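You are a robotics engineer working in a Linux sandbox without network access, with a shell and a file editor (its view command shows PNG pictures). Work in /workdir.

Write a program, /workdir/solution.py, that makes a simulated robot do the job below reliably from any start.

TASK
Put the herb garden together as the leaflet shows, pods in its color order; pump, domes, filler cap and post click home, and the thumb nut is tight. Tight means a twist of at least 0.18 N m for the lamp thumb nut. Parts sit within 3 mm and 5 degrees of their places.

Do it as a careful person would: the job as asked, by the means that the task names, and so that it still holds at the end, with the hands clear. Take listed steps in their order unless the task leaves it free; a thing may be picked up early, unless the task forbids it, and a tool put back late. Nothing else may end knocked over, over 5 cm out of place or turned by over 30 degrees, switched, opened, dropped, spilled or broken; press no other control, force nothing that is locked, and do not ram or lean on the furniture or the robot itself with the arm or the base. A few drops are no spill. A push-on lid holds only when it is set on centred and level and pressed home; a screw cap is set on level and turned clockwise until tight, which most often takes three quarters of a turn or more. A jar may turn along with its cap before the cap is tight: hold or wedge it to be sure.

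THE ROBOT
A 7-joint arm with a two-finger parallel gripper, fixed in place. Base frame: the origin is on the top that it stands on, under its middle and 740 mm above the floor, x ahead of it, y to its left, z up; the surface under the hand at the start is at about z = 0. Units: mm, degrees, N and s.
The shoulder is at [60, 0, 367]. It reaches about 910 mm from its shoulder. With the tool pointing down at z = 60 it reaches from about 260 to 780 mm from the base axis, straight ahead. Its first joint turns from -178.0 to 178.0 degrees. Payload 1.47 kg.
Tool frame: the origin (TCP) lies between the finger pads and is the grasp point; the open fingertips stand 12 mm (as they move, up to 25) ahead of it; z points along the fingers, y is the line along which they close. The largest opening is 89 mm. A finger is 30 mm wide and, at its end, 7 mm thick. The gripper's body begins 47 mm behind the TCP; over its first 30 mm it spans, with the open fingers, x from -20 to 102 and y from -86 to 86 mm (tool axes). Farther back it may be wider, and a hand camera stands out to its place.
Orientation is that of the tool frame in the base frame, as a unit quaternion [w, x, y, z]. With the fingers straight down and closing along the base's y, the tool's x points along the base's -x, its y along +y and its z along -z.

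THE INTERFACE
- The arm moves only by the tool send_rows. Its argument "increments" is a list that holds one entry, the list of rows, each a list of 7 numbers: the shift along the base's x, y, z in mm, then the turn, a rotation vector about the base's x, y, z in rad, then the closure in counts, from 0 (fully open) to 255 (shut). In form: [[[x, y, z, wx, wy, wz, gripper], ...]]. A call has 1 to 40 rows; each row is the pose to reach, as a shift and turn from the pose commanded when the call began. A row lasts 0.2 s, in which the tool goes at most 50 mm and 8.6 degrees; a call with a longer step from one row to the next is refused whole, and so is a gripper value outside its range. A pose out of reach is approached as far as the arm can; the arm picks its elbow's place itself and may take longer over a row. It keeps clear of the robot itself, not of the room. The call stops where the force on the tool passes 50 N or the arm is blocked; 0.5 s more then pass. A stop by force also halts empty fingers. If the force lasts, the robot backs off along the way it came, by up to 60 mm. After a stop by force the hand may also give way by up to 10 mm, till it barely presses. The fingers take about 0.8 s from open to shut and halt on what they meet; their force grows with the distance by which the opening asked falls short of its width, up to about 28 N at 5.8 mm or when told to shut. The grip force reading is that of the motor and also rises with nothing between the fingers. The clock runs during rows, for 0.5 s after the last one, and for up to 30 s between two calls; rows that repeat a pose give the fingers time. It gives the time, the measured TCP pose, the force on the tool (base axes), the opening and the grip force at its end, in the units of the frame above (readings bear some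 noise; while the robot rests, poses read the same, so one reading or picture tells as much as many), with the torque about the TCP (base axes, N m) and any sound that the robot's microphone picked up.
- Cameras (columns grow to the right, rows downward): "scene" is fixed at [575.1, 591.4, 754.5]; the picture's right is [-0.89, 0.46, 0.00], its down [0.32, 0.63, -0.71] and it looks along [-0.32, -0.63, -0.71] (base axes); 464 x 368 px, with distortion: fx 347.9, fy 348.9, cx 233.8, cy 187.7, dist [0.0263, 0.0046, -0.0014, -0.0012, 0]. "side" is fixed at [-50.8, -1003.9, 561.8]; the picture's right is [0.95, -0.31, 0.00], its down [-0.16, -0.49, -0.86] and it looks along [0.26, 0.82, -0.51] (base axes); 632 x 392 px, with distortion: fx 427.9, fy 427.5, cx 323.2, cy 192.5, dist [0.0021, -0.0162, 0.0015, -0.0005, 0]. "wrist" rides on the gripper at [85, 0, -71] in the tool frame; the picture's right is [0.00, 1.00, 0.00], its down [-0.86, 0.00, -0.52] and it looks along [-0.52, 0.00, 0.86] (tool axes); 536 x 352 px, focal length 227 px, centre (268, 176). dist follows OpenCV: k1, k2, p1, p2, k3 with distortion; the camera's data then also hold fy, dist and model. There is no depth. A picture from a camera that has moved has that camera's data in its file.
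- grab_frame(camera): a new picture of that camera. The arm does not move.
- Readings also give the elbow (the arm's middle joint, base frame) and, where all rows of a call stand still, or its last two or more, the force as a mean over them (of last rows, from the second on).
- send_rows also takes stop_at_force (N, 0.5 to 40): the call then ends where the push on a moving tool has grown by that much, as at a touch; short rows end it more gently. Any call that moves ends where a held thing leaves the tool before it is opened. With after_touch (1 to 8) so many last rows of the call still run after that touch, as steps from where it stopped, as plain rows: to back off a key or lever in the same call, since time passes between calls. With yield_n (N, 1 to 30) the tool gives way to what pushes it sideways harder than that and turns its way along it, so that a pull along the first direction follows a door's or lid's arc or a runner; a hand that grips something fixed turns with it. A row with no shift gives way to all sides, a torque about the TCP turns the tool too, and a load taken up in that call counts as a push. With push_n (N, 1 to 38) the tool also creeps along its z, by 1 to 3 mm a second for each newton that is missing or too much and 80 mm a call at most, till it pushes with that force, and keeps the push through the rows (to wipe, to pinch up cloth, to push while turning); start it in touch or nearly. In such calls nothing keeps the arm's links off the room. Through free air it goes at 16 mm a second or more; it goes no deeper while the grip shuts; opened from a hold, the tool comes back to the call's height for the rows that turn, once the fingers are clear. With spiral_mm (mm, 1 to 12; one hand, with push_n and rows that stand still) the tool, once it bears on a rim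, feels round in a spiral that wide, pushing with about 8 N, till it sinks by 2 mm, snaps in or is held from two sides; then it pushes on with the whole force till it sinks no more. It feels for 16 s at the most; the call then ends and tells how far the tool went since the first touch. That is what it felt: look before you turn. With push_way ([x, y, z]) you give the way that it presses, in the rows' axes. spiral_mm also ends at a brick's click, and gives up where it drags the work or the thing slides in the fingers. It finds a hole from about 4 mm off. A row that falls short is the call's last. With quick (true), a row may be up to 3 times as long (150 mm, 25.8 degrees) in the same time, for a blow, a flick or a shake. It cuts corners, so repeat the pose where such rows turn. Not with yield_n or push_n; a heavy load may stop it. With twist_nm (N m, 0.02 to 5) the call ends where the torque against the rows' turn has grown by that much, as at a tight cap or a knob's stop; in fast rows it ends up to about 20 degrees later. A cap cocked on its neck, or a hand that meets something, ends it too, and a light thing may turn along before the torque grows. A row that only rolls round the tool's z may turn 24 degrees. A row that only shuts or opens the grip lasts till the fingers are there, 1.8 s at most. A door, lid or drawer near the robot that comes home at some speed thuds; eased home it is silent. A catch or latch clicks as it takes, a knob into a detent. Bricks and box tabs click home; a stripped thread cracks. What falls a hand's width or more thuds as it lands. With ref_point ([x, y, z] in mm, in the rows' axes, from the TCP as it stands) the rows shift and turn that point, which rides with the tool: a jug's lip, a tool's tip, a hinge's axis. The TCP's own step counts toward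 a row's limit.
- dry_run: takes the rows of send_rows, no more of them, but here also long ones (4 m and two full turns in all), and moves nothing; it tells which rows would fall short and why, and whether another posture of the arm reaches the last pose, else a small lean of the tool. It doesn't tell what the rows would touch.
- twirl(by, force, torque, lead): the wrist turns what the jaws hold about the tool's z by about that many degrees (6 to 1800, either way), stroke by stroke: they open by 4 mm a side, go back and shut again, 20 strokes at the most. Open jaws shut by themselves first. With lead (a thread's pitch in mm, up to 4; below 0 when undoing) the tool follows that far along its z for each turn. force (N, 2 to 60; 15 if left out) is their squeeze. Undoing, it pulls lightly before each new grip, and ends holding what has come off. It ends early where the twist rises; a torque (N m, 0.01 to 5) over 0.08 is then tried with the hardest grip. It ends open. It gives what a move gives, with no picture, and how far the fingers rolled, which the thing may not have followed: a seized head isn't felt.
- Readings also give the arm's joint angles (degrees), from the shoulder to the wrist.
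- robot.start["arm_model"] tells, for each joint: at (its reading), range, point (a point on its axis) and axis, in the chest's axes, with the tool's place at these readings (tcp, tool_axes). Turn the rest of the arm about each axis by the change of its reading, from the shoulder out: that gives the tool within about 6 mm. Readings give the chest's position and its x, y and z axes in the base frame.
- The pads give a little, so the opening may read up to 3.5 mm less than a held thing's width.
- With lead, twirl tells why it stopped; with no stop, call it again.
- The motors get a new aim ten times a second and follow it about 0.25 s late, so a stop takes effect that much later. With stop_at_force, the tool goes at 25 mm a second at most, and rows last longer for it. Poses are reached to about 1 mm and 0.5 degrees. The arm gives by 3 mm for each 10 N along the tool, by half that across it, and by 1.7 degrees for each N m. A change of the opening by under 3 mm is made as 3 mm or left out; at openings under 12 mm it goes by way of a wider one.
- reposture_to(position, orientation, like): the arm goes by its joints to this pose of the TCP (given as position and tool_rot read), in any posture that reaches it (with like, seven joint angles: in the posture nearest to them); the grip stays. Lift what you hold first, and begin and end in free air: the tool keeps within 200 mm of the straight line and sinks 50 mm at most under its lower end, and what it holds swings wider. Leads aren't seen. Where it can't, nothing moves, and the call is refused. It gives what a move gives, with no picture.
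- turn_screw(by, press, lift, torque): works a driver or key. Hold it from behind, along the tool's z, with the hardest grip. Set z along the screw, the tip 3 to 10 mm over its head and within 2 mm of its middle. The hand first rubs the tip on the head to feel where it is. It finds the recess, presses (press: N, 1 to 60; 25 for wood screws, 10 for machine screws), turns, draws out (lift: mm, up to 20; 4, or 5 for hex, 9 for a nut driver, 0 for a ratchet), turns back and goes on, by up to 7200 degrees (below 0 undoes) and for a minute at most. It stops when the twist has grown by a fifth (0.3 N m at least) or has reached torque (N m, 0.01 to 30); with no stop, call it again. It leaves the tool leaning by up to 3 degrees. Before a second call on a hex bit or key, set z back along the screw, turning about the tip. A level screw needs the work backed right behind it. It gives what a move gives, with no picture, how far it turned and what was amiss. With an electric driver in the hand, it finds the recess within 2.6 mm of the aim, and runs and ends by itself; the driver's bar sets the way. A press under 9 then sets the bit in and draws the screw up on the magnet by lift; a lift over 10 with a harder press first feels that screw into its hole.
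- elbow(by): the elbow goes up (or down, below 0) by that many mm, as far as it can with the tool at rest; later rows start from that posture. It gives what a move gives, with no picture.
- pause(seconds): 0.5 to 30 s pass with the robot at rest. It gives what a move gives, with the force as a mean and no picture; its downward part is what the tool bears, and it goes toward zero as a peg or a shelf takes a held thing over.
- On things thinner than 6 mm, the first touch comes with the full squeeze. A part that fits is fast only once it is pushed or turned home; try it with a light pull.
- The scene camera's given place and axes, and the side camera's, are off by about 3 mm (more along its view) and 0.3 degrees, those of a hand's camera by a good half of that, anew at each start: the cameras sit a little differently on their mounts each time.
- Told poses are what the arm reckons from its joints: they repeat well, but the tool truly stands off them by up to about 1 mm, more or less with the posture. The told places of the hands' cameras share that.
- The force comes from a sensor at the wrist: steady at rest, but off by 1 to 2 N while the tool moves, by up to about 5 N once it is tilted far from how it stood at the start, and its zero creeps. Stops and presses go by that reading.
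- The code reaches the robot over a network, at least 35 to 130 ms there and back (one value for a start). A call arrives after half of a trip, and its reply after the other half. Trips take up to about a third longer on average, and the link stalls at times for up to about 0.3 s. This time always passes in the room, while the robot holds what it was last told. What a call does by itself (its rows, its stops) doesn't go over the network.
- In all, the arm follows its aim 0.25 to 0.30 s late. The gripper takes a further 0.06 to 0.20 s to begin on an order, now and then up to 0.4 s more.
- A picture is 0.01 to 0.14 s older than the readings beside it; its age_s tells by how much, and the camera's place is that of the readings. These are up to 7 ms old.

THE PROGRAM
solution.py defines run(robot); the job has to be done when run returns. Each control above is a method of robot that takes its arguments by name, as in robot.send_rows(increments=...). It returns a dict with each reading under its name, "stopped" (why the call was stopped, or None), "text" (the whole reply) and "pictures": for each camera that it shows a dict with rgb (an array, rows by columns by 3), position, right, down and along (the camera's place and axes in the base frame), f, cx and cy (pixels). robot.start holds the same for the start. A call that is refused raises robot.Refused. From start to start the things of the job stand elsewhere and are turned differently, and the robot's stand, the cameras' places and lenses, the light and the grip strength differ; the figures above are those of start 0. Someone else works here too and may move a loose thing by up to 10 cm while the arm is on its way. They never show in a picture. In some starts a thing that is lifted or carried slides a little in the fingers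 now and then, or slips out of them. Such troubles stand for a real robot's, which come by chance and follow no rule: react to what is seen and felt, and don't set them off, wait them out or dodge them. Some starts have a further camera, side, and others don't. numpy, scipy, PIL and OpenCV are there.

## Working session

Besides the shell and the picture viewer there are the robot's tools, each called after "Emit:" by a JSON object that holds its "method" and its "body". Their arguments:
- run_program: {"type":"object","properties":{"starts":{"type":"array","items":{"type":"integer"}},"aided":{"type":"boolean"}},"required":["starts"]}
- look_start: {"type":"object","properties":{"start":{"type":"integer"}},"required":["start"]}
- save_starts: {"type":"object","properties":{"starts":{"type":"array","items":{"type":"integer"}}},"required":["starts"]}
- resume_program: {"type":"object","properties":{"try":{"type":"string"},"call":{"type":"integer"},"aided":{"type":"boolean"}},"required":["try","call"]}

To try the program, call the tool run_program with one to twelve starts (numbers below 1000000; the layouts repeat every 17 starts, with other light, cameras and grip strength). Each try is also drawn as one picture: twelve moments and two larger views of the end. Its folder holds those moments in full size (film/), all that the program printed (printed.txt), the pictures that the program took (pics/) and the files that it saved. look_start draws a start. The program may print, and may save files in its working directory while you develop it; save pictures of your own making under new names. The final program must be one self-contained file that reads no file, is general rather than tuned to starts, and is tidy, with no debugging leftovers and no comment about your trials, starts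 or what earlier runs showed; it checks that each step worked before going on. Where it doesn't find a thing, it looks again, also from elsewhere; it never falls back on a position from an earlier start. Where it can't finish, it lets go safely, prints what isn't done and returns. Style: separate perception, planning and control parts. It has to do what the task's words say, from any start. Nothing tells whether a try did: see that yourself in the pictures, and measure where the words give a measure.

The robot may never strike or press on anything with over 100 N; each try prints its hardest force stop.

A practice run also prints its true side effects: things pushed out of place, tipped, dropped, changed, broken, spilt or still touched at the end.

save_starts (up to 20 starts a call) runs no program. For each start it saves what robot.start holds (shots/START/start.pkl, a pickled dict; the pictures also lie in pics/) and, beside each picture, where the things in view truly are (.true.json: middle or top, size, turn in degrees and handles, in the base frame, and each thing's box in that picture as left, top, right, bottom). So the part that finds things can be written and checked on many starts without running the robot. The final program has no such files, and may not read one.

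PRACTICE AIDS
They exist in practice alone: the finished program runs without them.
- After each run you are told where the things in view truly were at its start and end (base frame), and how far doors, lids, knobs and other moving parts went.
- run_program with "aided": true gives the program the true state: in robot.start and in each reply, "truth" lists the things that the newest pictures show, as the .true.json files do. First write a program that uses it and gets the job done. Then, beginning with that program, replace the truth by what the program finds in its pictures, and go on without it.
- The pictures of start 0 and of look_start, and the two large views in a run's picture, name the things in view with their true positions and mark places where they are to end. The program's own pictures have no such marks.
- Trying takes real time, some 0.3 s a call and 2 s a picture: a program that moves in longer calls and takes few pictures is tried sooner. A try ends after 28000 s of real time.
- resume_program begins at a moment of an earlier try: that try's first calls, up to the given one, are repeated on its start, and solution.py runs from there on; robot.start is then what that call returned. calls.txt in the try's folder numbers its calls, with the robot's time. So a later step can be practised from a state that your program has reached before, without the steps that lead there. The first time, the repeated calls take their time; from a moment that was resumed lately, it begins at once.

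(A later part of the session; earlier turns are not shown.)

View /workdir/v/a.png

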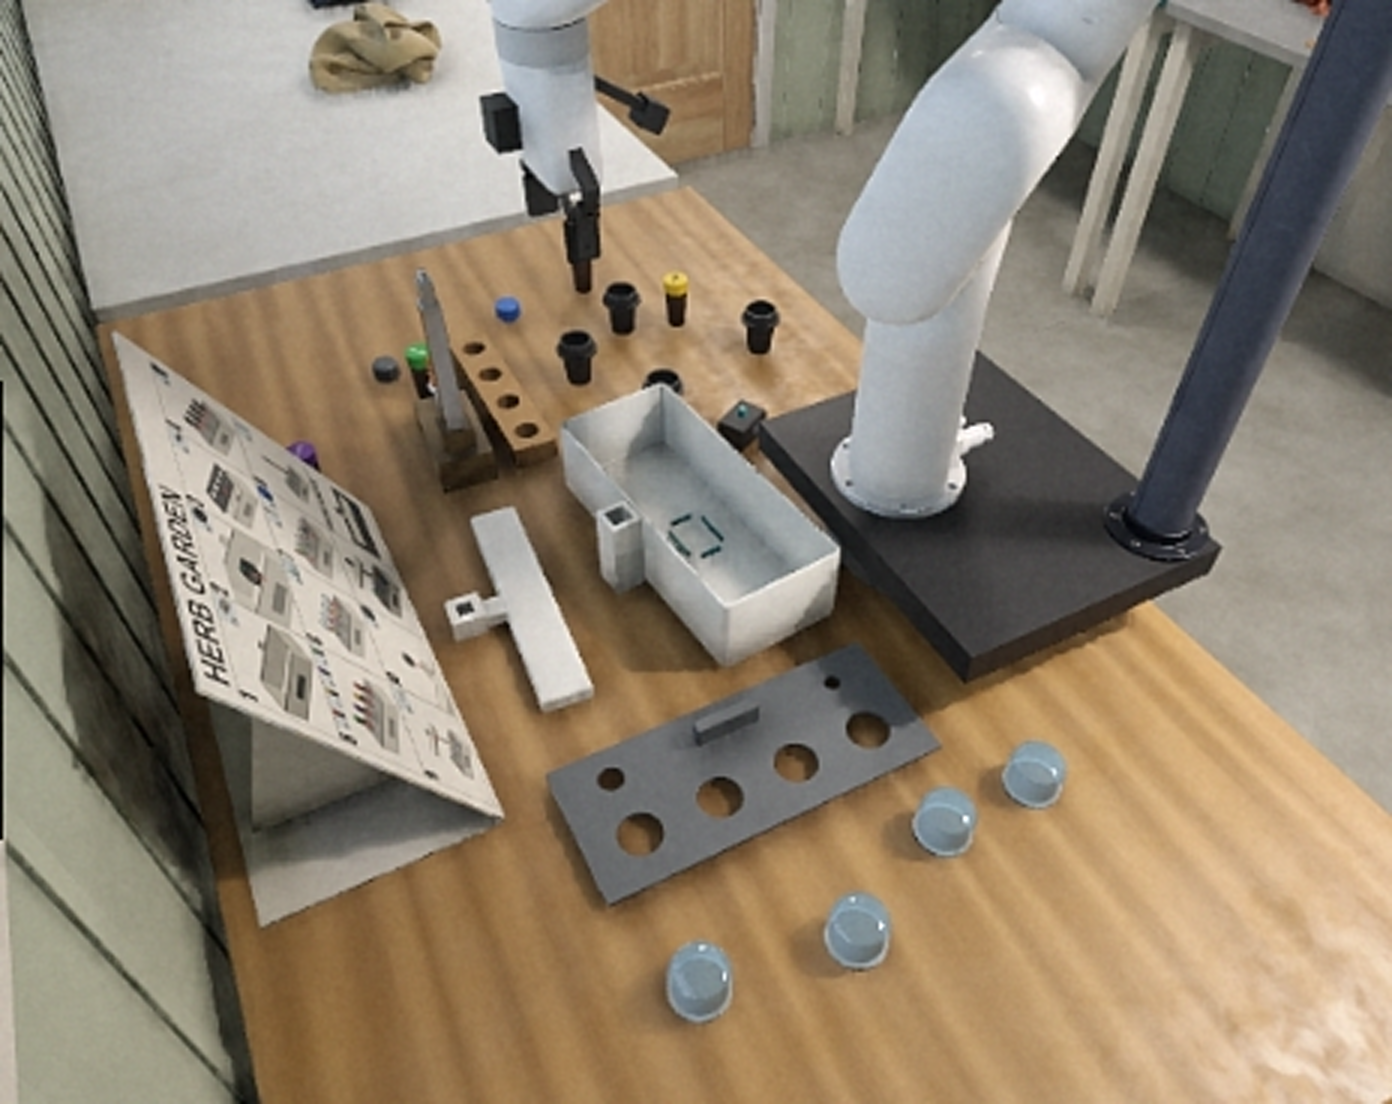

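View /workdir/v/b.png

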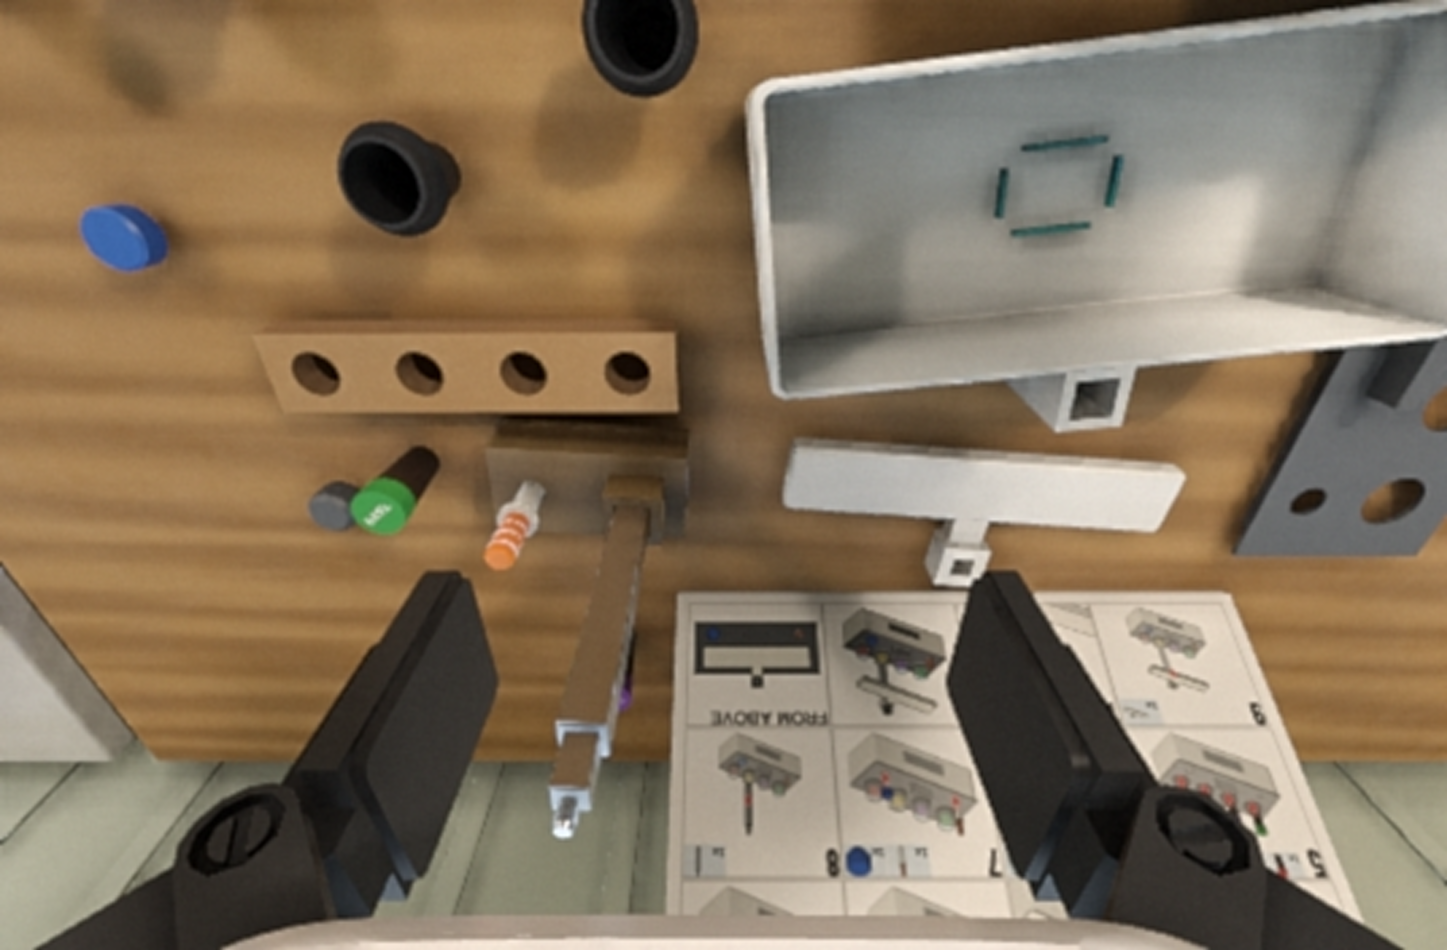

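View /workdir/v/c.png

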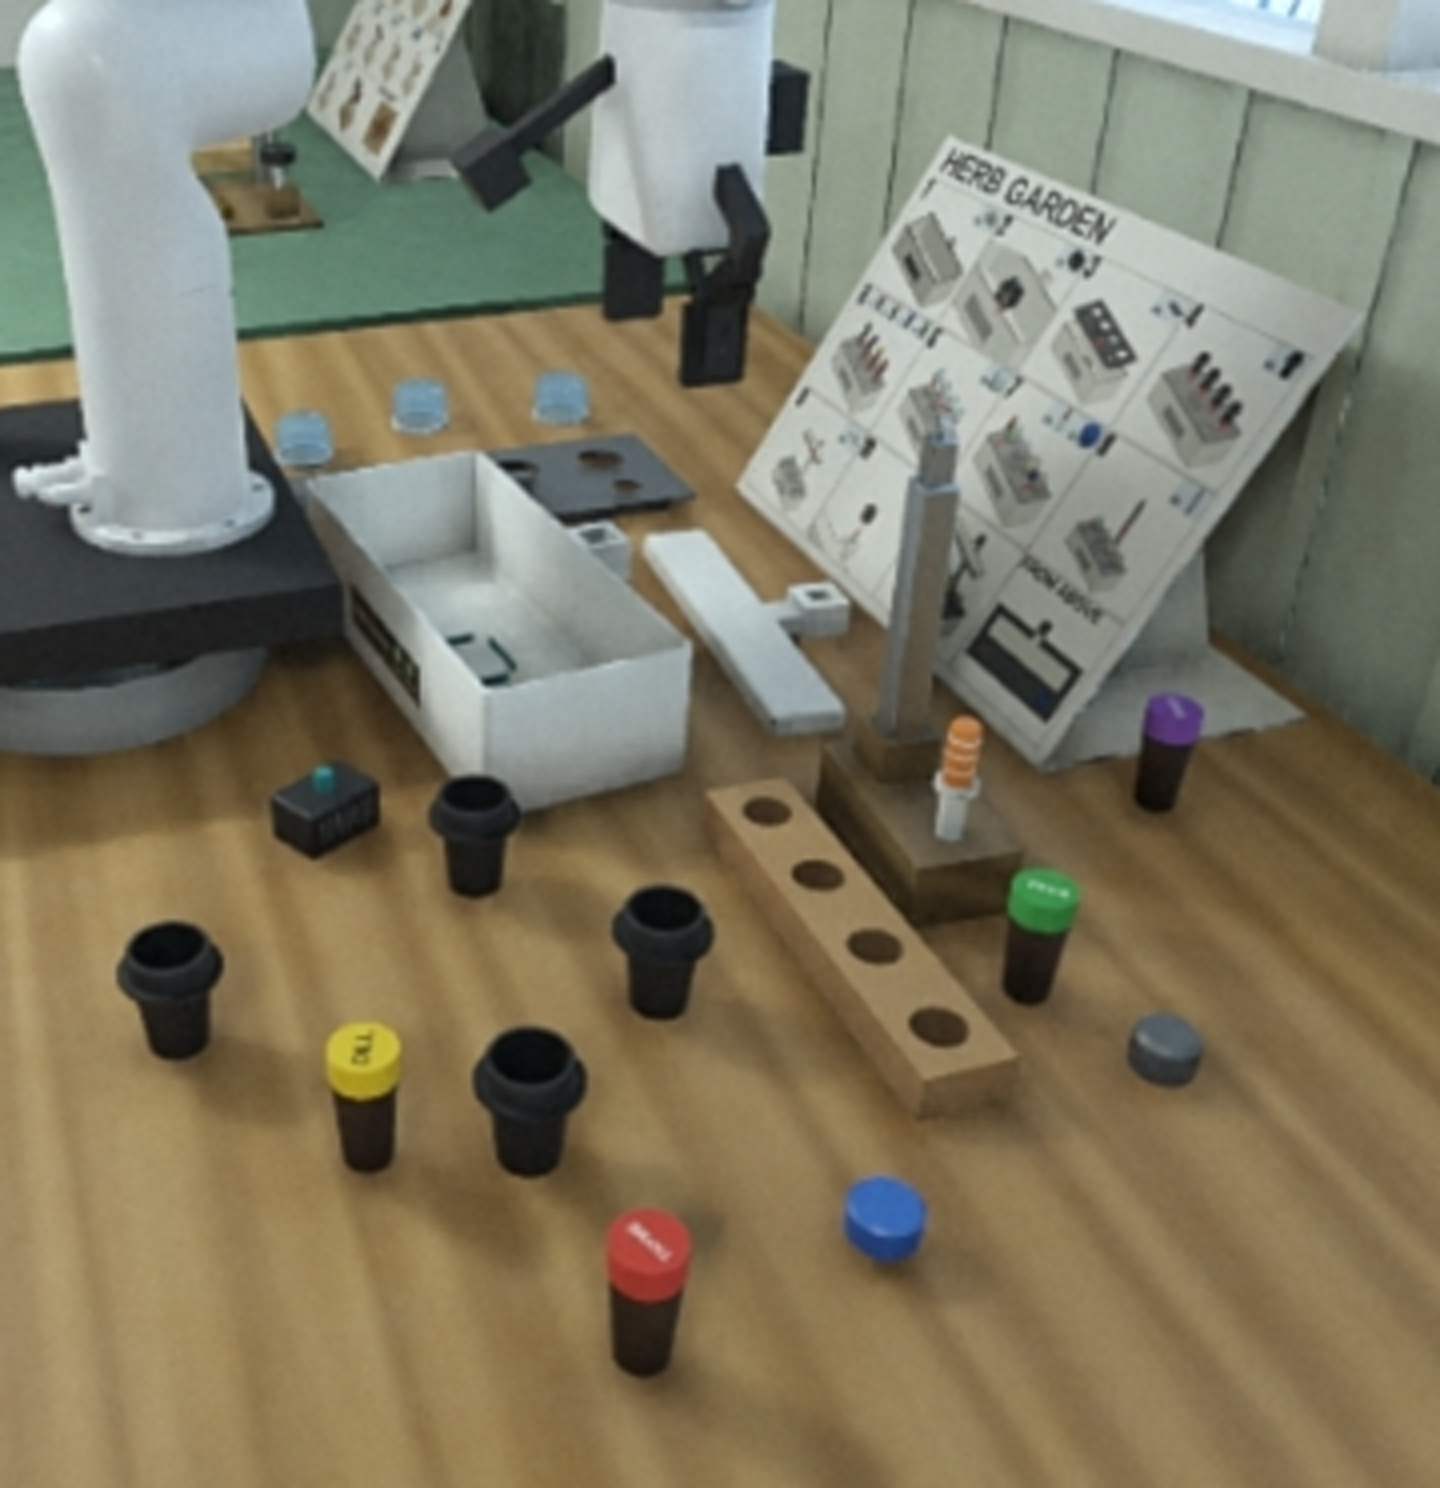

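```bash
cd /workdir; cat > mont.py <<'E'
import sys,cv2,numpy as np,os
def mont(files,out,cols,scale=1.0,labels=None):
    ims=[cv2.imread(f) if isinstance(f,str) else f for f in files]
    ims=[cv2.resize(i,None,fx=scale,fy=scale,interpolation=cv2.INTER_CUBIC if scale>=1 else cv2.INTER_AREA) for i in ims]
    h=max(i.shape[0] for i in ims); w=max(i.shape[1] for i in ims)
    rows=(len(ims)+cols-1)//cols
    M=np.zeros((rows*h,cols*w,3),np.uint8)
    for k,i in enumerate(ims):
        r,c=divmod(k,cols); M[r*h:r*h+i.shape[0],c*w:c*w+i.shape[1]]=i
        lab=labels[k] if labels else (os.path.basename(files[k]) if isinstance(files[k],str) else str(k))
        cv2.putText(M,str(lab),(c*w+3,r*h+14),0,0.5,(0,255,255),1)
    cv2.imwrite(out,M)
if __name__=='__main__':
    mont(sys.argv[4:],sys.argv[1],int(sys.argv[2]),float(sys.argv[3]))
E
python3 -c "
from mont import mont
mont([f'shots/{i}/pics/000_scene.png' for i in range(1,9)],'v/a.png',3,1.25,labels=list(range(1,9)))
mont([f'shots/{i}/pics/000_scene.png' for i in range(9,17)],'v/b.png',3,1.25,labels=list(range(9,17)))
"
python3 - <<'E'
import json,glob,pickle
for s in range(17):
    T={}
    for f in glob.glob(f'/workdir/shots/{s}/pics/*.true.json'):
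        for t in json.load(open(f))['things']:
            T[(t['name'],tuple(t['centre']))]=t
    d=pickle.load(open(f'/workdir/shots/{s}/start.pkl','rb'))
    print(s,'pos',d['position'],d['tool_rot'],'chest',d['chest position'], {c:p['rgb'].shape[:2]+(p['f'],) for c,p in d['pictures'].items()}, d['pictures']['scene']['position'])
    print('   ', '; '.join(f"{k[0].replace('grow ','').replace(' seed pod','')} {tuple(int(a) for a in k[1])} y{int(t['yaw'])}" for k,t in sorted(T.items())))
E
```

```text
0 pos [277.2, -264.3, 285.8] [0.0, 0.0, 1.0, 0.0] chest [-0.0, 0.0, 366.9] {'scene': (368, 464, 347.9), 'wrist': (352, 536, 227.1), 'side': (392, 632, 427.9)} [575.1 591.4 754.5]
    basil (396, -467, 32) y131; chive (558, -347, 32) y-111; dill (62, -473, 32) y69; basket (-5, -373, 29) y-31; basket (129, -492, 29) y-76; basket (165, -299, 29) y-177; basket (222, -417, 29) y53; dome (203, 290, 19) y-69; dome (314, 334, 19) y-168; dome (435, 313, 19) y102; lamp (438, -95, 12) y-95; herb garden tank (250, -92, 44) y-84; planting deck (315, 165, 18) y0; thyme (137, -605, 32) y112; water gauge (397, -383, 57) y-94; water pump (101, -229, 20) y-152
1 pos [415.1, -205.0, 329.8] [0.0, -0.001, 1.0, -0.001] chest [-0.1, -0.0, 367.0] {'scene': (368, 464, 356.0), 'wrist': (352, 536, 227.1), 'side': (392, 632, 513.3)} [ 883.1 -572.2  941. ]
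    basil (853, -187, 32) y165; chive (422, -195, 32) y116; dill (805, -253, 32) y-149; basket (282, -138, 29) y-11; basket (494, -366, 29) y-99; basket (605, -245, 29) y-54; basket (750, -435, 29) y48; dome (93, 258, 19) y173; dome (103, 401, 19) y59; dome (153, 320, 19) y-41; lamp (535, 97, 12) y-45; herb garden tank (413, -7, 44) y-44; planting deck (256, 214, 18) y50; thyme (779, 4, 32) y-132; water gauge (721, -157, 57) y-50; water pump (641, -388, 20) y134
2 pos [394.7, -321.9, 316.9] [0.0, 0.0, 1.0, 0.0] chest [0.2, -0.1, 366.9] {'scene': (368, 464, 332.2), 'wrist': (352, 536, 227.1), 'side': (392, 632, 530.8)} [347.5 372.7 987.5]
    basil (180, -681, 32) y87; chive (103, -359, 32) y18; dill (444, -657, 32) y105; basket (-2, -498, 29) y-29; basket (113, -608, 29) y131; basket (202, -528, 29) y-91; basket (215, -608, 29) y4; dome (222, 102, 19) y-114; dome (346, 228, 19) y1; dome (349, 119, 19) y-117; lamp (446, -310, 12) y-90; herb garden tank (281, -306, 44) y-82; planting deck (311, -39, 18) y-7; thyme (500, -628, 32) y-170; water gauge (424, -583, 57) y-97; water pump (254, -782, 20) y100
3 pos [427.7, 21.6, 309.9] [0.0, 0.0, 1.0, 0.0] chest [0.1, 0.1, 367.2] {'scene': (368, 464, 340.9), 'wrist': (352, 536, 227.1), 'side': (392, 632, 530.8)} [ 369.6 -760.4  964.5]
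    basil (698, -325, 32) y-178; chive (402, -298, 32) y78; dill (467, -267, 32) y151; basket (261, -330, 29) y53; basket (581, -232, 29) y34; basket (696, 4, 29) y169; basket (753, -158, 29) y14; dome (65, 378, 19) y180; dome (115, 505, 19) y85; dome (342, 517, 19) y130; lamp (464, 167, 12) y-45; herb garden tank (332, 56, 44) y-37; planting deck (188, 275, 18) y45; thyme (801, -13, 32) y168; water gauge (644, -64, 57) y-42; water pump (552, -450, 20) y-135
4 pos [466.1, 17.2, 352.9] [0.0, 0.0, 1.0, 0.0] chest [-0.1, 0.1, 367.0] {'scene': (368, 464, 494.5), 'wrist': (352, 536, 227.1), 'side': (392, 632, 470.0)} [ -614.7 -1408.5  1190.4]
    basil (449, -270, 32) y34; chive (177, -511, 32) y105; dill (98, -556, 32) y-90; filler cap (110, -245, 12) y165; basket (28, -324, 29) y169; basket (214, -333, 29) y58; basket (224, -437, 29) y-83; basket (352, -660, 29) y106; dome (354, 302, 19) y93; dome (559, 229, 19) y-129; lamp (443, -98, 12) y-90; herb garden tank (281, -114, 44) y-88; planting deck (294, 159, 18) y3; thyme (90, -168, 32) y133; water gauge (406, -418, 57) y-94; water pump (495, -582, 20) y138
5 pos [448.7, -114.5, 353.9] [0.0, -0.001, 1.0, 0.0] chest [0.1, -0.2, 367.0] {'scene': (368, 464, 388.8), 'wrist': (352, 536, 227.1), 'side': (392, 632, 530.8)} [ 742.8 -711.9  859. ]
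    basil (688, -387, 32) y-153; chive (848, -75, 32) y7; dill (579, -238, 32) y128; basket (481, -377, 29) y79; basket (544, -322, 29) y144; basket (577, -480, 29) y-89; basket (825, -186, 29) y96; dome (80, 248, 19) y-67; dome (86, 367, 19) y81; dome (169, 306, 19) y-56; lamp (536, 89, 12) y-45; herb garden tank (390, -10, 44) y-53; planting deck (247, 198, 18) y45; thyme (387, -247, 32) y11; water gauge (727, -146, 57) y-59; water pump (284, -172, 20) y100
6 pos [412.5, -46.0, 350.5] [0.002, 0.0, 1.0, -0.001] chest [0.1, 0.2, 367.0] {'scene': (368, 464, 328.1), 'wrist': (352, 536, 227.1), 'side': (392, 632, 530.8)} [ -17.1 -874.2  859.4]
    basil (238, -588, 32) y-40; chive (87, -353, 32) y95; dill (121, -585, 32) y-60; basket (5, -627, 29) y-113; basket (99, -266, 29) y-121; basket (176, -498, 29) y-116; basket (425, -586, 29) y104; dome (174, 204, 19) y-78; dome (349, 248, 19) y77; dome (527, 105, 19) y46; lamp (433, -182, 12) y-88; herb garden tank (263, -174, 44) y-92; planting deck (316, 77, 18) y2; thyme (237, -688, 32) y86; water gauge (410, -476, 57) y-99; water pump (174, -407, 20) y171
7 pos [224.7, -468.1, 343.5] [0.0, 0.0, 1.0, 0.0] chest [-0.2, -0.1, 367.0] {'scene': (368, 464, 297.2), 'wrist': (352, 536, 227.1), 'side': (392, 632, 517.3)} [548.4 359.1 996. ]
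    basil (144, -401, 32) y59; chive (481, -461, 32) y-76; dill (381, -624, 32) y76; basket (117, -187, 29) y-46; basket (208, -634, 29) y100; basket (247, -313, 29) y-91; basket (412, -517, 29) y-113; dome (158, 322, 19) y104; dome (237, 354, 19) y74; dome (513, 243, 19) y-127; lamp (446, -121, 12) y-92; herb garden tank (287, -93, 44) y-88; planting deck (240, 169, 18) y-3; thyme (127, -282, 32) y-117; water gauge (423, -380, 57) y-79; water pump (50, -409, 20) y-119
8 pos [248.1, -366.4, 364.8] [-0.001, 0.0, 1.0, 0.0] chest [-0.2, -0.0, 366.9] {'scene': (368, 464, 417.4), 'wrist': (352, 536, 227.1), 'side': (392, 632, 530.8)} [ -123.2 -1041.3   817.6]
    basil (305, -720, 32) y-167; chive (325, -470, 37) y-90; dill (207, -784, 32) y-170; basket (39, -564, 29) y-96; basket (202, -481, 29) y11; basket (214, -597, 29) y121; basket (420, -722, 29) y-141; dome (431, 253, 19) y-91; dome (494, 178, 19) y115; dome (500, 88, 19) y84; lamp (446, -260, 12) y-90; herb garden tank (265, -230, 44) y-96; planting deck (280, 41, 18) y0; thyme (430, -632, 32) y-16; water gauge (406, -560, 57) y-99; water pump (121, -464, 20) y-175
9 pos [275.7, -250.8, 295.2] [0.0, 0.001, 1.0, 0.0] chest [0.1, -0.1, 367.1] {'scene': (368, 464, 389.8), 'wrist': (352, 536, 227.1), 'side': (392, 632, 530.8)} [-326.5 -902.   925. ]
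    basil (170, -444, 32) y-77; chive (396, -613, 32) y77; dill (276, -379, 32) y143; basket (5, -504, 29) y-121; basket (126, -785, 29) y33; basket (148, -510, 29) y-84; basket (318, -284, 29) y-124; dome (311, -179, 19) y-29; dome (385, 121, 19) y93; dome (471, 167, 19) y56; lamp (442, -269, 12) y-92; herb garden tank (48, -289, 44) y4; planting deck (302, -2, 18) y-5; thyme (459, -621, 32) y-5; water gauge (428, -517, 57) y-96; water pump (18, -620, 20) y-67
10 pos [222.9, -369.6, 361.5] [0.0, 0.0, 1.0, 0.0] chest [-0.1, -0.2, 367.1] {'scene': (368, 464, 402.3), 'wrist': (352, 536, 227.1), 'side': (392, 632, 530.8)} [-194.1 -990.8  827.1]
    basil (251, -662, 32) y103; chive (192, -689, 32) y130; dill (381, -745, 32) y-32; basket (-16, -572, 29) y151; basket (186, -590, 29) y6; basket (191, -455, 29) y7; basket (544, -528, 29) y30; dome (195, -124, 19) y100; dome (232, 214, 19) y-45; dome (322, 143, 19) y29; lamp (427, -259, 12) y-94; herb garden tank (182, -276, 44) y8; planting deck (302, 8, 18) y2; thyme (255, -499, 32) y27; water gauge (412, -519, 57) y-79; water pump (101, -492, 20) y81
11 pos [291.7, -251.5, 313.8] [-0.001, -0.001, 1.0, 0.0] chest [-0.0, -0.0, 366.9] {'scene': (368, 464, 324.4), 'wrist': (352, 536, 227.1), 'side': (392, 632, 466.4)} [ 285.3  603.7 1021.6]
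    basil (558, -258, 32) y-74; chive (619, -357, 32) y105; dill (452, -233, 32) y65; basket (406, -166, 29) y99; basket (695, -265, 29) y-72; basket (748, 53, 29) y110; basket (750, -330, 29) y-139; dome (-66, 249, 19) y-158; dome (144, 380, 19) y-47; dome (303, 454, 19) y139; lamp (463, 159, 12) y-43; herb garden tank (327, 64, 44) y-46; planting deck (176, 256, 18) y46; thyme (592, 52, 32) y-41; water gauge (670, -65, 57) y-43; water pump (512, -209, 20) y-40
12 pos [222.6, -315.4, 312.3] [-0.001, 0.0, 1.0, 0.001] chest [-0.1, 0.1, 367.0] {'scene': (368, 464, 403.9), 'wrist': (352, 536, 227.1), 'side': (392, 632, 530.8)} [   -2.9 -1025.    718.2]
    basil (121, -253, 32) y21; chive (316, -691, 32) y52; dill (201, -602, 32) y-1; basket (87, -502, 29) y60; basket (172, -507, 29) y177; basket (469, -627, 29) y95; basket (541, -539, 29) y-27; dome (234, 275, 19) y-144; dome (396, 182, 19) y-76; dome (470, 218, 19) y77; lamp (440, -182, 12) y-87; herb garden tank (264, -197, 44) y-81; planting deck (315, 65, 18) y0; thyme (230, -530, 32) y179; water gauge (398, -533, 57) y-90; water pump (208, -424, 20) y124
13 pos [251.2, -344.0, 350.0] [0.0, 0.0, 1.0, 0.0] chest [0.1, 0.1, 367.0] {'scene': (368, 464, 389.1), 'wrist': (352, 536, 227.1), 'side': (392, 632, 530.8)} [  -46.5 -1042.3   716.3]
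    basil (43, -398, 32) y-16; chive (280, -711, 32) y-174; dill (490, -538, 32) y-12; basket (163, -588, 29) y-120; basket (195, -501, 29) y179; basket (248, -651, 29) y-84; basket (561, -459, 29) y172; dome (236, 287, 19) y34; dome (340, 228, 19) y159; dome (391, -57, 19) y-103; lamp (399, -239, 12) y-92; herb garden tank (135, -247, 44) y-170; planting deck (327, 87, 18) y-1; thyme (53, -702, 32) y-180; water gauge (413, -509, 57) y-83; water pump (177, -413, 20) y65
14 pos [-21.8, -384.8, 309.5] [0.0, 0.0, 1.0, 0.0] chest [-0.1, 0.1, 367.0] {'scene': (368, 464, 370.6), 'wrist': (352, 536, 227.1), 'side': (392, 632, 489.6)} [ -74.3 -913.9  921.3]
    basil (451, -674, 32) y33; chive (74, -545, 32) y-90; dill (498, -562, 32) y-50; basket (-9, -439, 29) y30; basket (77, -673, 29) y58; basket (231, -727, 29) y40; basket (575, -603, 29) y-24; dome (188, 149, 19) y-92; dome (270, 187, 19) y9; dome (366, 147, 19) y99; lamp (427, -308, 12) y-92; herb garden tank (270, -245, 44) y-91; planting deck (297, 16, 18) y-3; thyme (394, -690, 32) y54; water gauge (398, -568, 57) y-88; water pump (124, -383, 20) y-108
15 pos [466.5, -188.2, 273.0] [0.0, 0.0, 1.0, 0.0] chest [0.1, 0.1, 367.0] {'scene': (368, 464, 457.2), 'wrist': (352, 536, 227.1), 'side': (392, 632, 530.8)} [-183.5 -869.6  908.3]
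    basil (369, -744, 32) y90; chive (277, -723, 32) y170; dill (449, -603, 32) y-163; basket (-30, -285, 29) y-12; basket (-16, -477, 29) y-136; basket (109, -550, 29) y-139; basket (535, -590, 29) y-140; dome (337, 289, 19) y-38; dome (357, 203, 19) y-155; dome (425, 317, 19) y81; lamp (444, -196, 12) y-88; herb garden tank (275, -200, 44) y-89; planting deck (291, 66, 18) y-3; thyme (237, -458, 32) y-127; water gauge (408, -518, 57) y-82; water pump (183, -526, 20) y82
16 pos [231.9, -314.7, 324.2] [0.0, 0.0, 1.0, 0.0] chest [-0.1, -0.1, 367.1] {'scene': (368, 464, 494.5), 'wrist': (352, 536, 227.1), 'side': (392, 632, 506.6)} [  542.6 -1224.3   941.2]
    basil (474, -420, 32) y49; chive (447, -478, 32) y-72; dill (424, -606, 32) y-90; basket (123, -164, 29) y65; basket (146, -258, 29) y-8; basket (200, -455, 29) y-43; basket (265, -632, 29) y120; dome (178, 330, 19) y-114; dome (233, 405, 19) y93; dome (375, 354, 19) y-126; lamp (438, -96, 12) y-91; herb garden tank (280, -97, 44) y-93; planting deck (237, 165, 18) y-2; thyme (134, -539, 32) y25; water gauge (397, -397, 57) y-95; water pump (224, -368, 20) y-143
```

View /workdir/v/a.png

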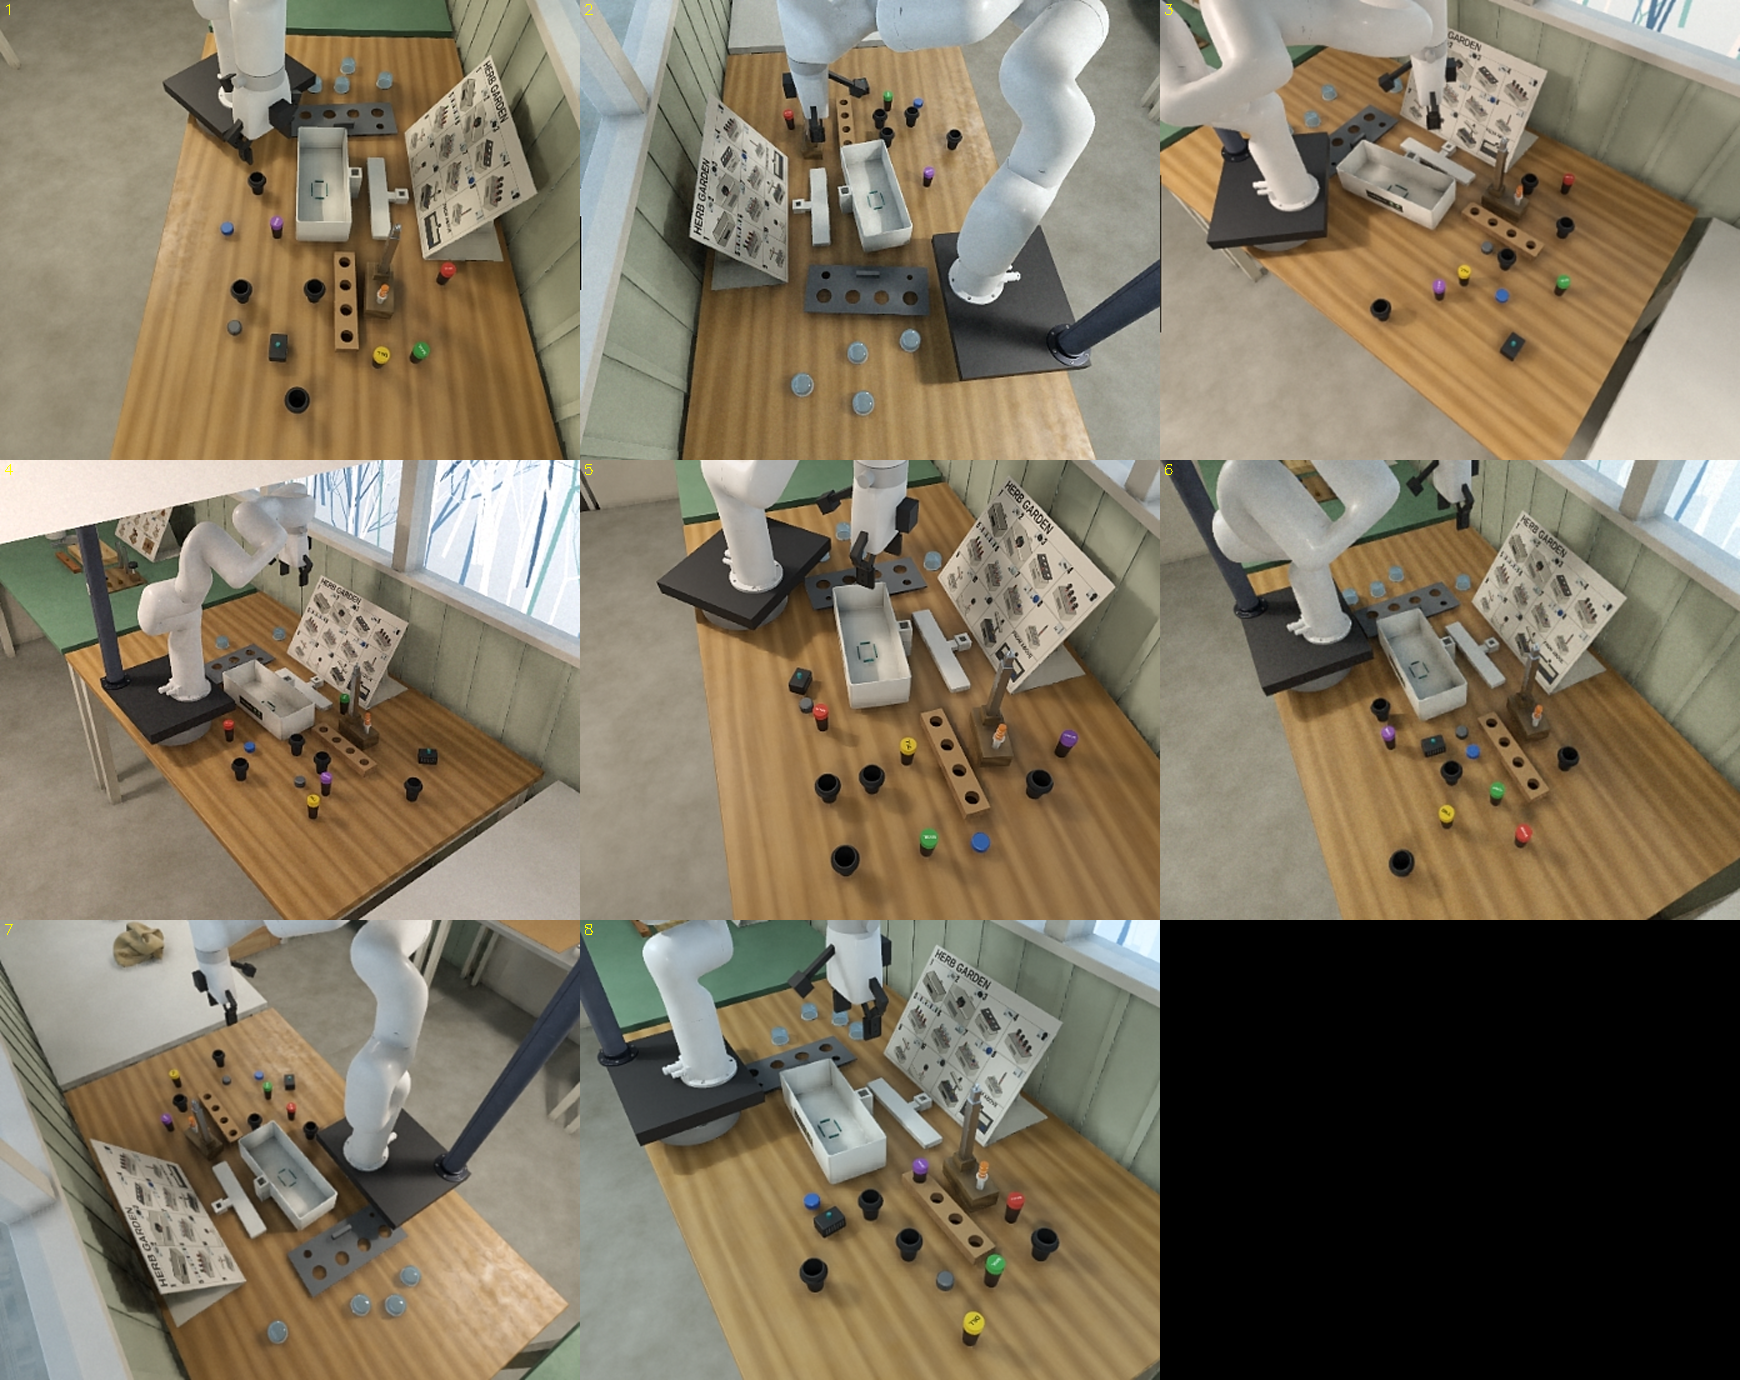

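View /workdir/v/b.png

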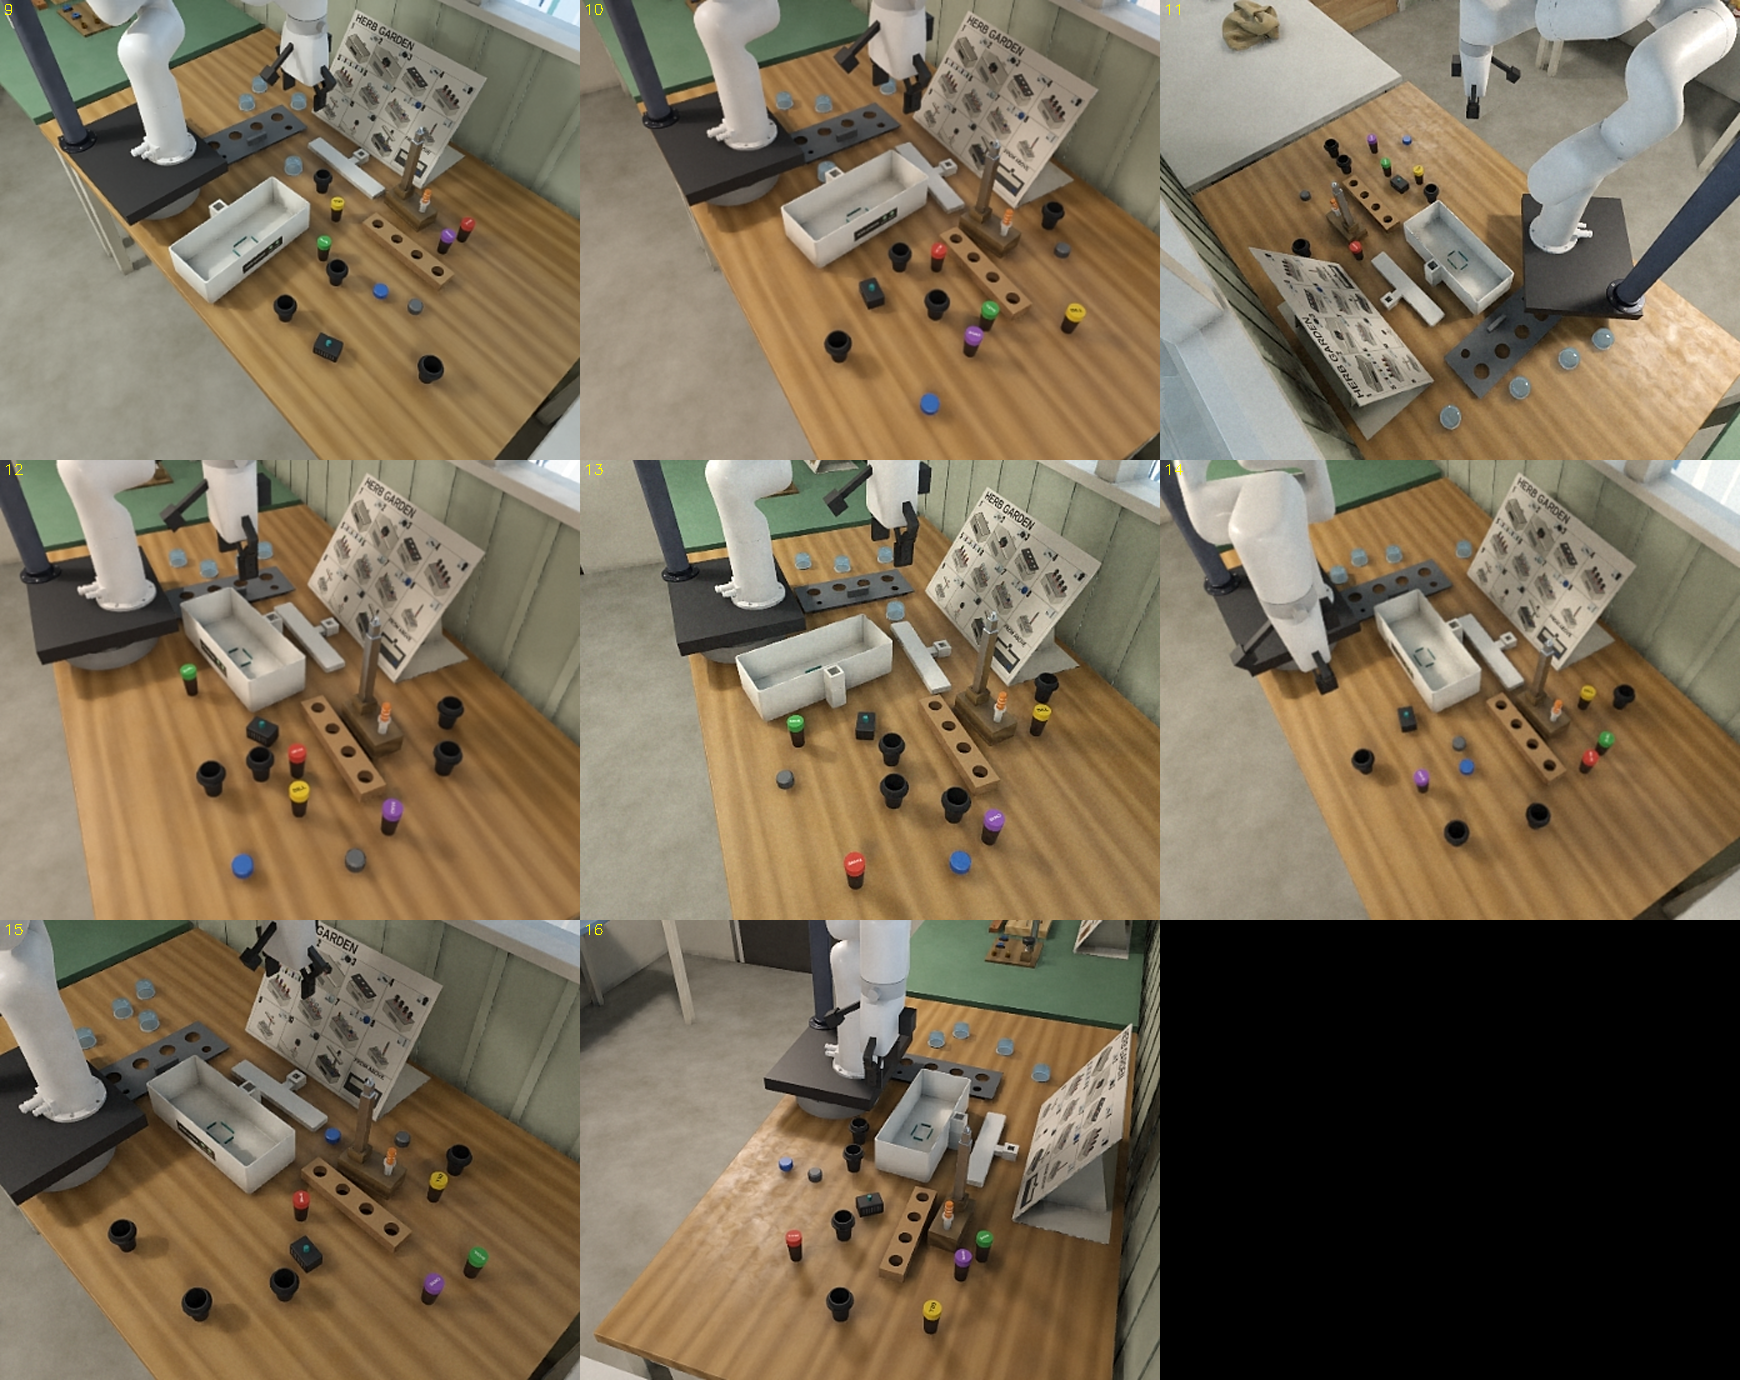

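```bash
cd /workdir; cat > solution.py <<'E'
import numpy as np, json
from scipy.spatial.transform import Rotation as Rot
def q2R(q): return Rot.from_quat([q[1],q[2],q[3],q[0]])
def down(yaw,pitch=0):
    return Rot.from_euler('z',yaw,degrees=True)*Rot.from_euler('y',180-pitch,degrees=True)
def run(robot):
    st=robot.start
    print(st.keys()); print(json.dumps(st.get('truth'))[:6000])
    S={'p':np.array(st['position']),'R':q2R(st['tool_rot'])}
    def go(p,R,g=0):
        p=np.array(p,float); d=p-S['p']; w=(R*S['R'].inv()).as_rotvec()
        n=int(max(np.linalg.norm(d)/40,np.degrees(np.linalg.norm(w))/7,1))+1
        rows=[[*(d*k/n),*(w*k/n),g] for k in range(1,n+1)]
        r=robot.send_rows(increments=[rows]); S['p']=p; S['R']=R
        print(r['text']); print(r.keys(), list(r.get('pictures',{}).keys()))
        return r
    go([277,-264,420],down(0))
    go([420,-70,400],down(0)); r=robot.grab_frame(camera='wrist'); print(r['text'],r.keys())
    print(json.dumps(r.get('truth'))[:6000])
    go([490,-70,300],down(0,15)); robot.grab_frame(camera='wrist')
    go([490,10,280],down(0,15)); robot.grab_frame(camera='wrist')
    go([490,-150,280],down(0,15)); robot.grab_frame(camera='wrist')
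    go([480,-150,200],down(0,15)); robot.grab_frame(camera='wrist')
    go([480,0,200],down(0,15)); robot.grab_frame(camera='wrist')
    go([350,-100,250],down(0,-25)); robot.grab_frame(camera='wrist')
E
```

```text
(no output)
```

Emit:
{"method": "run_program", "body": {"starts": [0], "aided": true}}

```text
start 0: the program ran to its end; ended at 14 s after 15 calls; force stops 0; side effects: none; picture: runs/002_start0/film.png
truly, at the start (base frame, mm): herb garden tank middle [250.0, -92.0, 44.0], turned -84.0 degrees; planting deck middle [315.0, 165.0, 18.0], turned 0.0 degrees; grow basket middle [-5.0, -373.0, 29.0], turned -31.0 degrees; basil seed pod middle [396.0, -467.0, 32.0], turned 131.0 degrees; grow basket middle [165.0, -299.0, 29.0], turned -177.0 degrees; chive seed pod middle [558.0, -347.0, 32.0], turned -111.0 degrees; grow basket middle [129.0, -492.0, 29.0], turned -76.0 degrees; dill seed pod middle [62.0, -473.0, 32.0], turned 69.0 degrees; grow basket middle [222.0, -417.0, 29.0], turned 53.0 degrees; thyme seed pod middle [137.0, -605.0, 32.0], turned 112.0 degrees; water gauge middle [397.0, -383.0, 57.0], turned -94.0 degrees; grow lamp middle [438.0, -95.0, 12.0], turned -95.0 degrees; water pump middle [101.0, -229.0, 20.0], turned -152.0 degrees; grow dome middle [203.0, 290.0, 19.0], turned -69.0 degrees; grow dome middle [314.0, 334.0, 19.0], turned -168.0 degrees; grow dome middle [435.0, 313.0, 19.0], turned 102.0 degrees
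truly, at the end (base frame, mm): herb garden tank middle [250.0, -92.0, 44.0], turned -84.0 degrees; planting deck middle [315.0, 165.0, 18.0], turned 0.0 degrees; grow basket middle [-5.0, -373.0, 29.0], turned -31.0 degrees; basil seed pod middle [396.0, -467.0, 32.0], turned 131.0 degrees; grow basket middle [165.0, -299.0, 29.0], turned -177.0 degrees; chive seed pod middle [558.0, -347.0, 32.0], turned -111.0 degrees; grow basket middle [129.0, -492.0, 29.0], turned -76.0 degrees; dill seed pod middle [62.0, -473.0, 32.0], turned 69.0 degrees; grow basket middle [222.0, -417.0, 29.0], turned 53.0 degrees; thyme seed pod middle [137.0, -605.0, 32.0], turned 112.0 degrees; water gauge middle [397.0, -383.0, 57.0], turned -94.0 degrees; grow lamp middle [438.0, -95.0, 12.0], turned -95.0 degrees; water pump middle [101.0, -229.0, 20.0], turned -152.0 degrees; grow dome middle [203.0, 290.0, 19.0], turned -69.0 degrees; grow dome middle [314.0, 334.0, 19.0], turned -168.0 degrees; grow dome middle [435.0, 313.0, 19.0], turned 102.0 degrees
ripper_width: 88.8
finger_force: 0.1
joint angles: [-48.6, -8.8, 27.3, 138.0, 15.8, 36.9, 147.4]
elbow: [79.0, 15.0, 664.0]
joints allow a turn about the tool's z of: [30.0, -330.0]
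chest position: [-0.0, 0.0, 366.9]
chest axes: [[1.0, 0.0, 0.0], [0.0, 1.0, 0.0], [0.0, 0.0, 1.0]]
dict_keys(['stopped', 'text', 'time', 'position', 'tool_rot', 'force', 'torque', 'gripper_width', 'finger_force', 'joint angles', 'elbow', "joints allow a turn about the tool's z of", 'chest position', 'chest axes', 'truth', 'pictures']) []
time: 9.8
position: [480.5, -150.0, 199.7]
tool_rot: [0.13, 0.001, 0.992, 0.0]
force: [-0.6, 0.2, -0.2]
torque: [-0.03, -0.09, 0.0]
gripper_width: 88.8
finger_force: 0.0
joint angles: [-48.0, 0.8, 27.7, 144.6, 13.3, 21.3, 147.9]
elbow: [111.9, -20.9, 659.0]
joints allow a turn about the tool's z of: [20.0, -320.0]
chest position: [-0.0, 0.0, 366.9]
chest axes: [[1.0, 0.0, 0.0], [0.0, 1.0, 0.0], [0.0, 0.0, 1.0]]
dict_keys(['stopped', 'text', 'time', 'position', 'tool_rot', 'force', 'torque', 'gripper_width', 'finger_force', 'joint angles', 'elbow', "joints allow a turn about the tool's z of", 'chest position', 'chest axes', 'truth', 'pictures']) []
time: 11.5
position: [479.9, 0.2, 200.0]
tool_rot: [0.129, 0.001, 0.992, -0.001]
force: [-0.3, 0.2, -0.5]
torque: [-0.02, -0.07, -0.01]
gripper_width: 88.8
finger_force: 0.1
joint angles: [-37.8, -5.4, 39.2, 150.9, 9.1, 18.7, 173.5]
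elbow: [90.0, 18.0, 663.0]
joints allow a turn about the tool's z of: [40.0, -350.0]
chest position: [-0.0, 0.0, 366.9]
chest axes: [[1.0, 0.0001, 0.0], [-0.0001, 1.0, 0.0], [0.0, 0.0, 1.0]]
dict_keys(['stopped', 'text', 'time', 'position', 'tool_rot', 'force', 'torque', 'gripper_width', 'finger_force', 'joint angles', 'elbow', "joints allow a turn about the tool's z of", 'chest position', 'chest axes', 'truth', 'pictures']) []
time: 13.5
position: [350.0, -99.9, 250.2]
tool_rot: [-0.215, -0.001, 0.977, 0.002]
force: [0.8, 0.2, 0.3]
torque: [-0.04, 0.09, 0.0]
gripper_width: 88.8
finger_force: 0.1
joint angles: [-50.0, -7.0, 34.6, 135.3, -2.8, 74.4, 164.8]
elbow: [88.0, 14.1, 662.9]
joints allow a turn about the tool's z of: [10.0, -340.0]
chest position: [-0.0, 0.0, 366.9]
chest axes: [[1.0, 0.0, 0.0], [0.0, 1.0, 0.0], [0.0, 0.0, 1.0]]
dict_keys(['stopped', 'text', 'time', 'position', 'tool_rot', 'force', 'torque', 'gripper_width', 'finger_force', 'joint angles', 'elbow', "joints allow a turn about the tool's z of", 'chest position', 'chest axes', 'truth', 'pictures']) []
```

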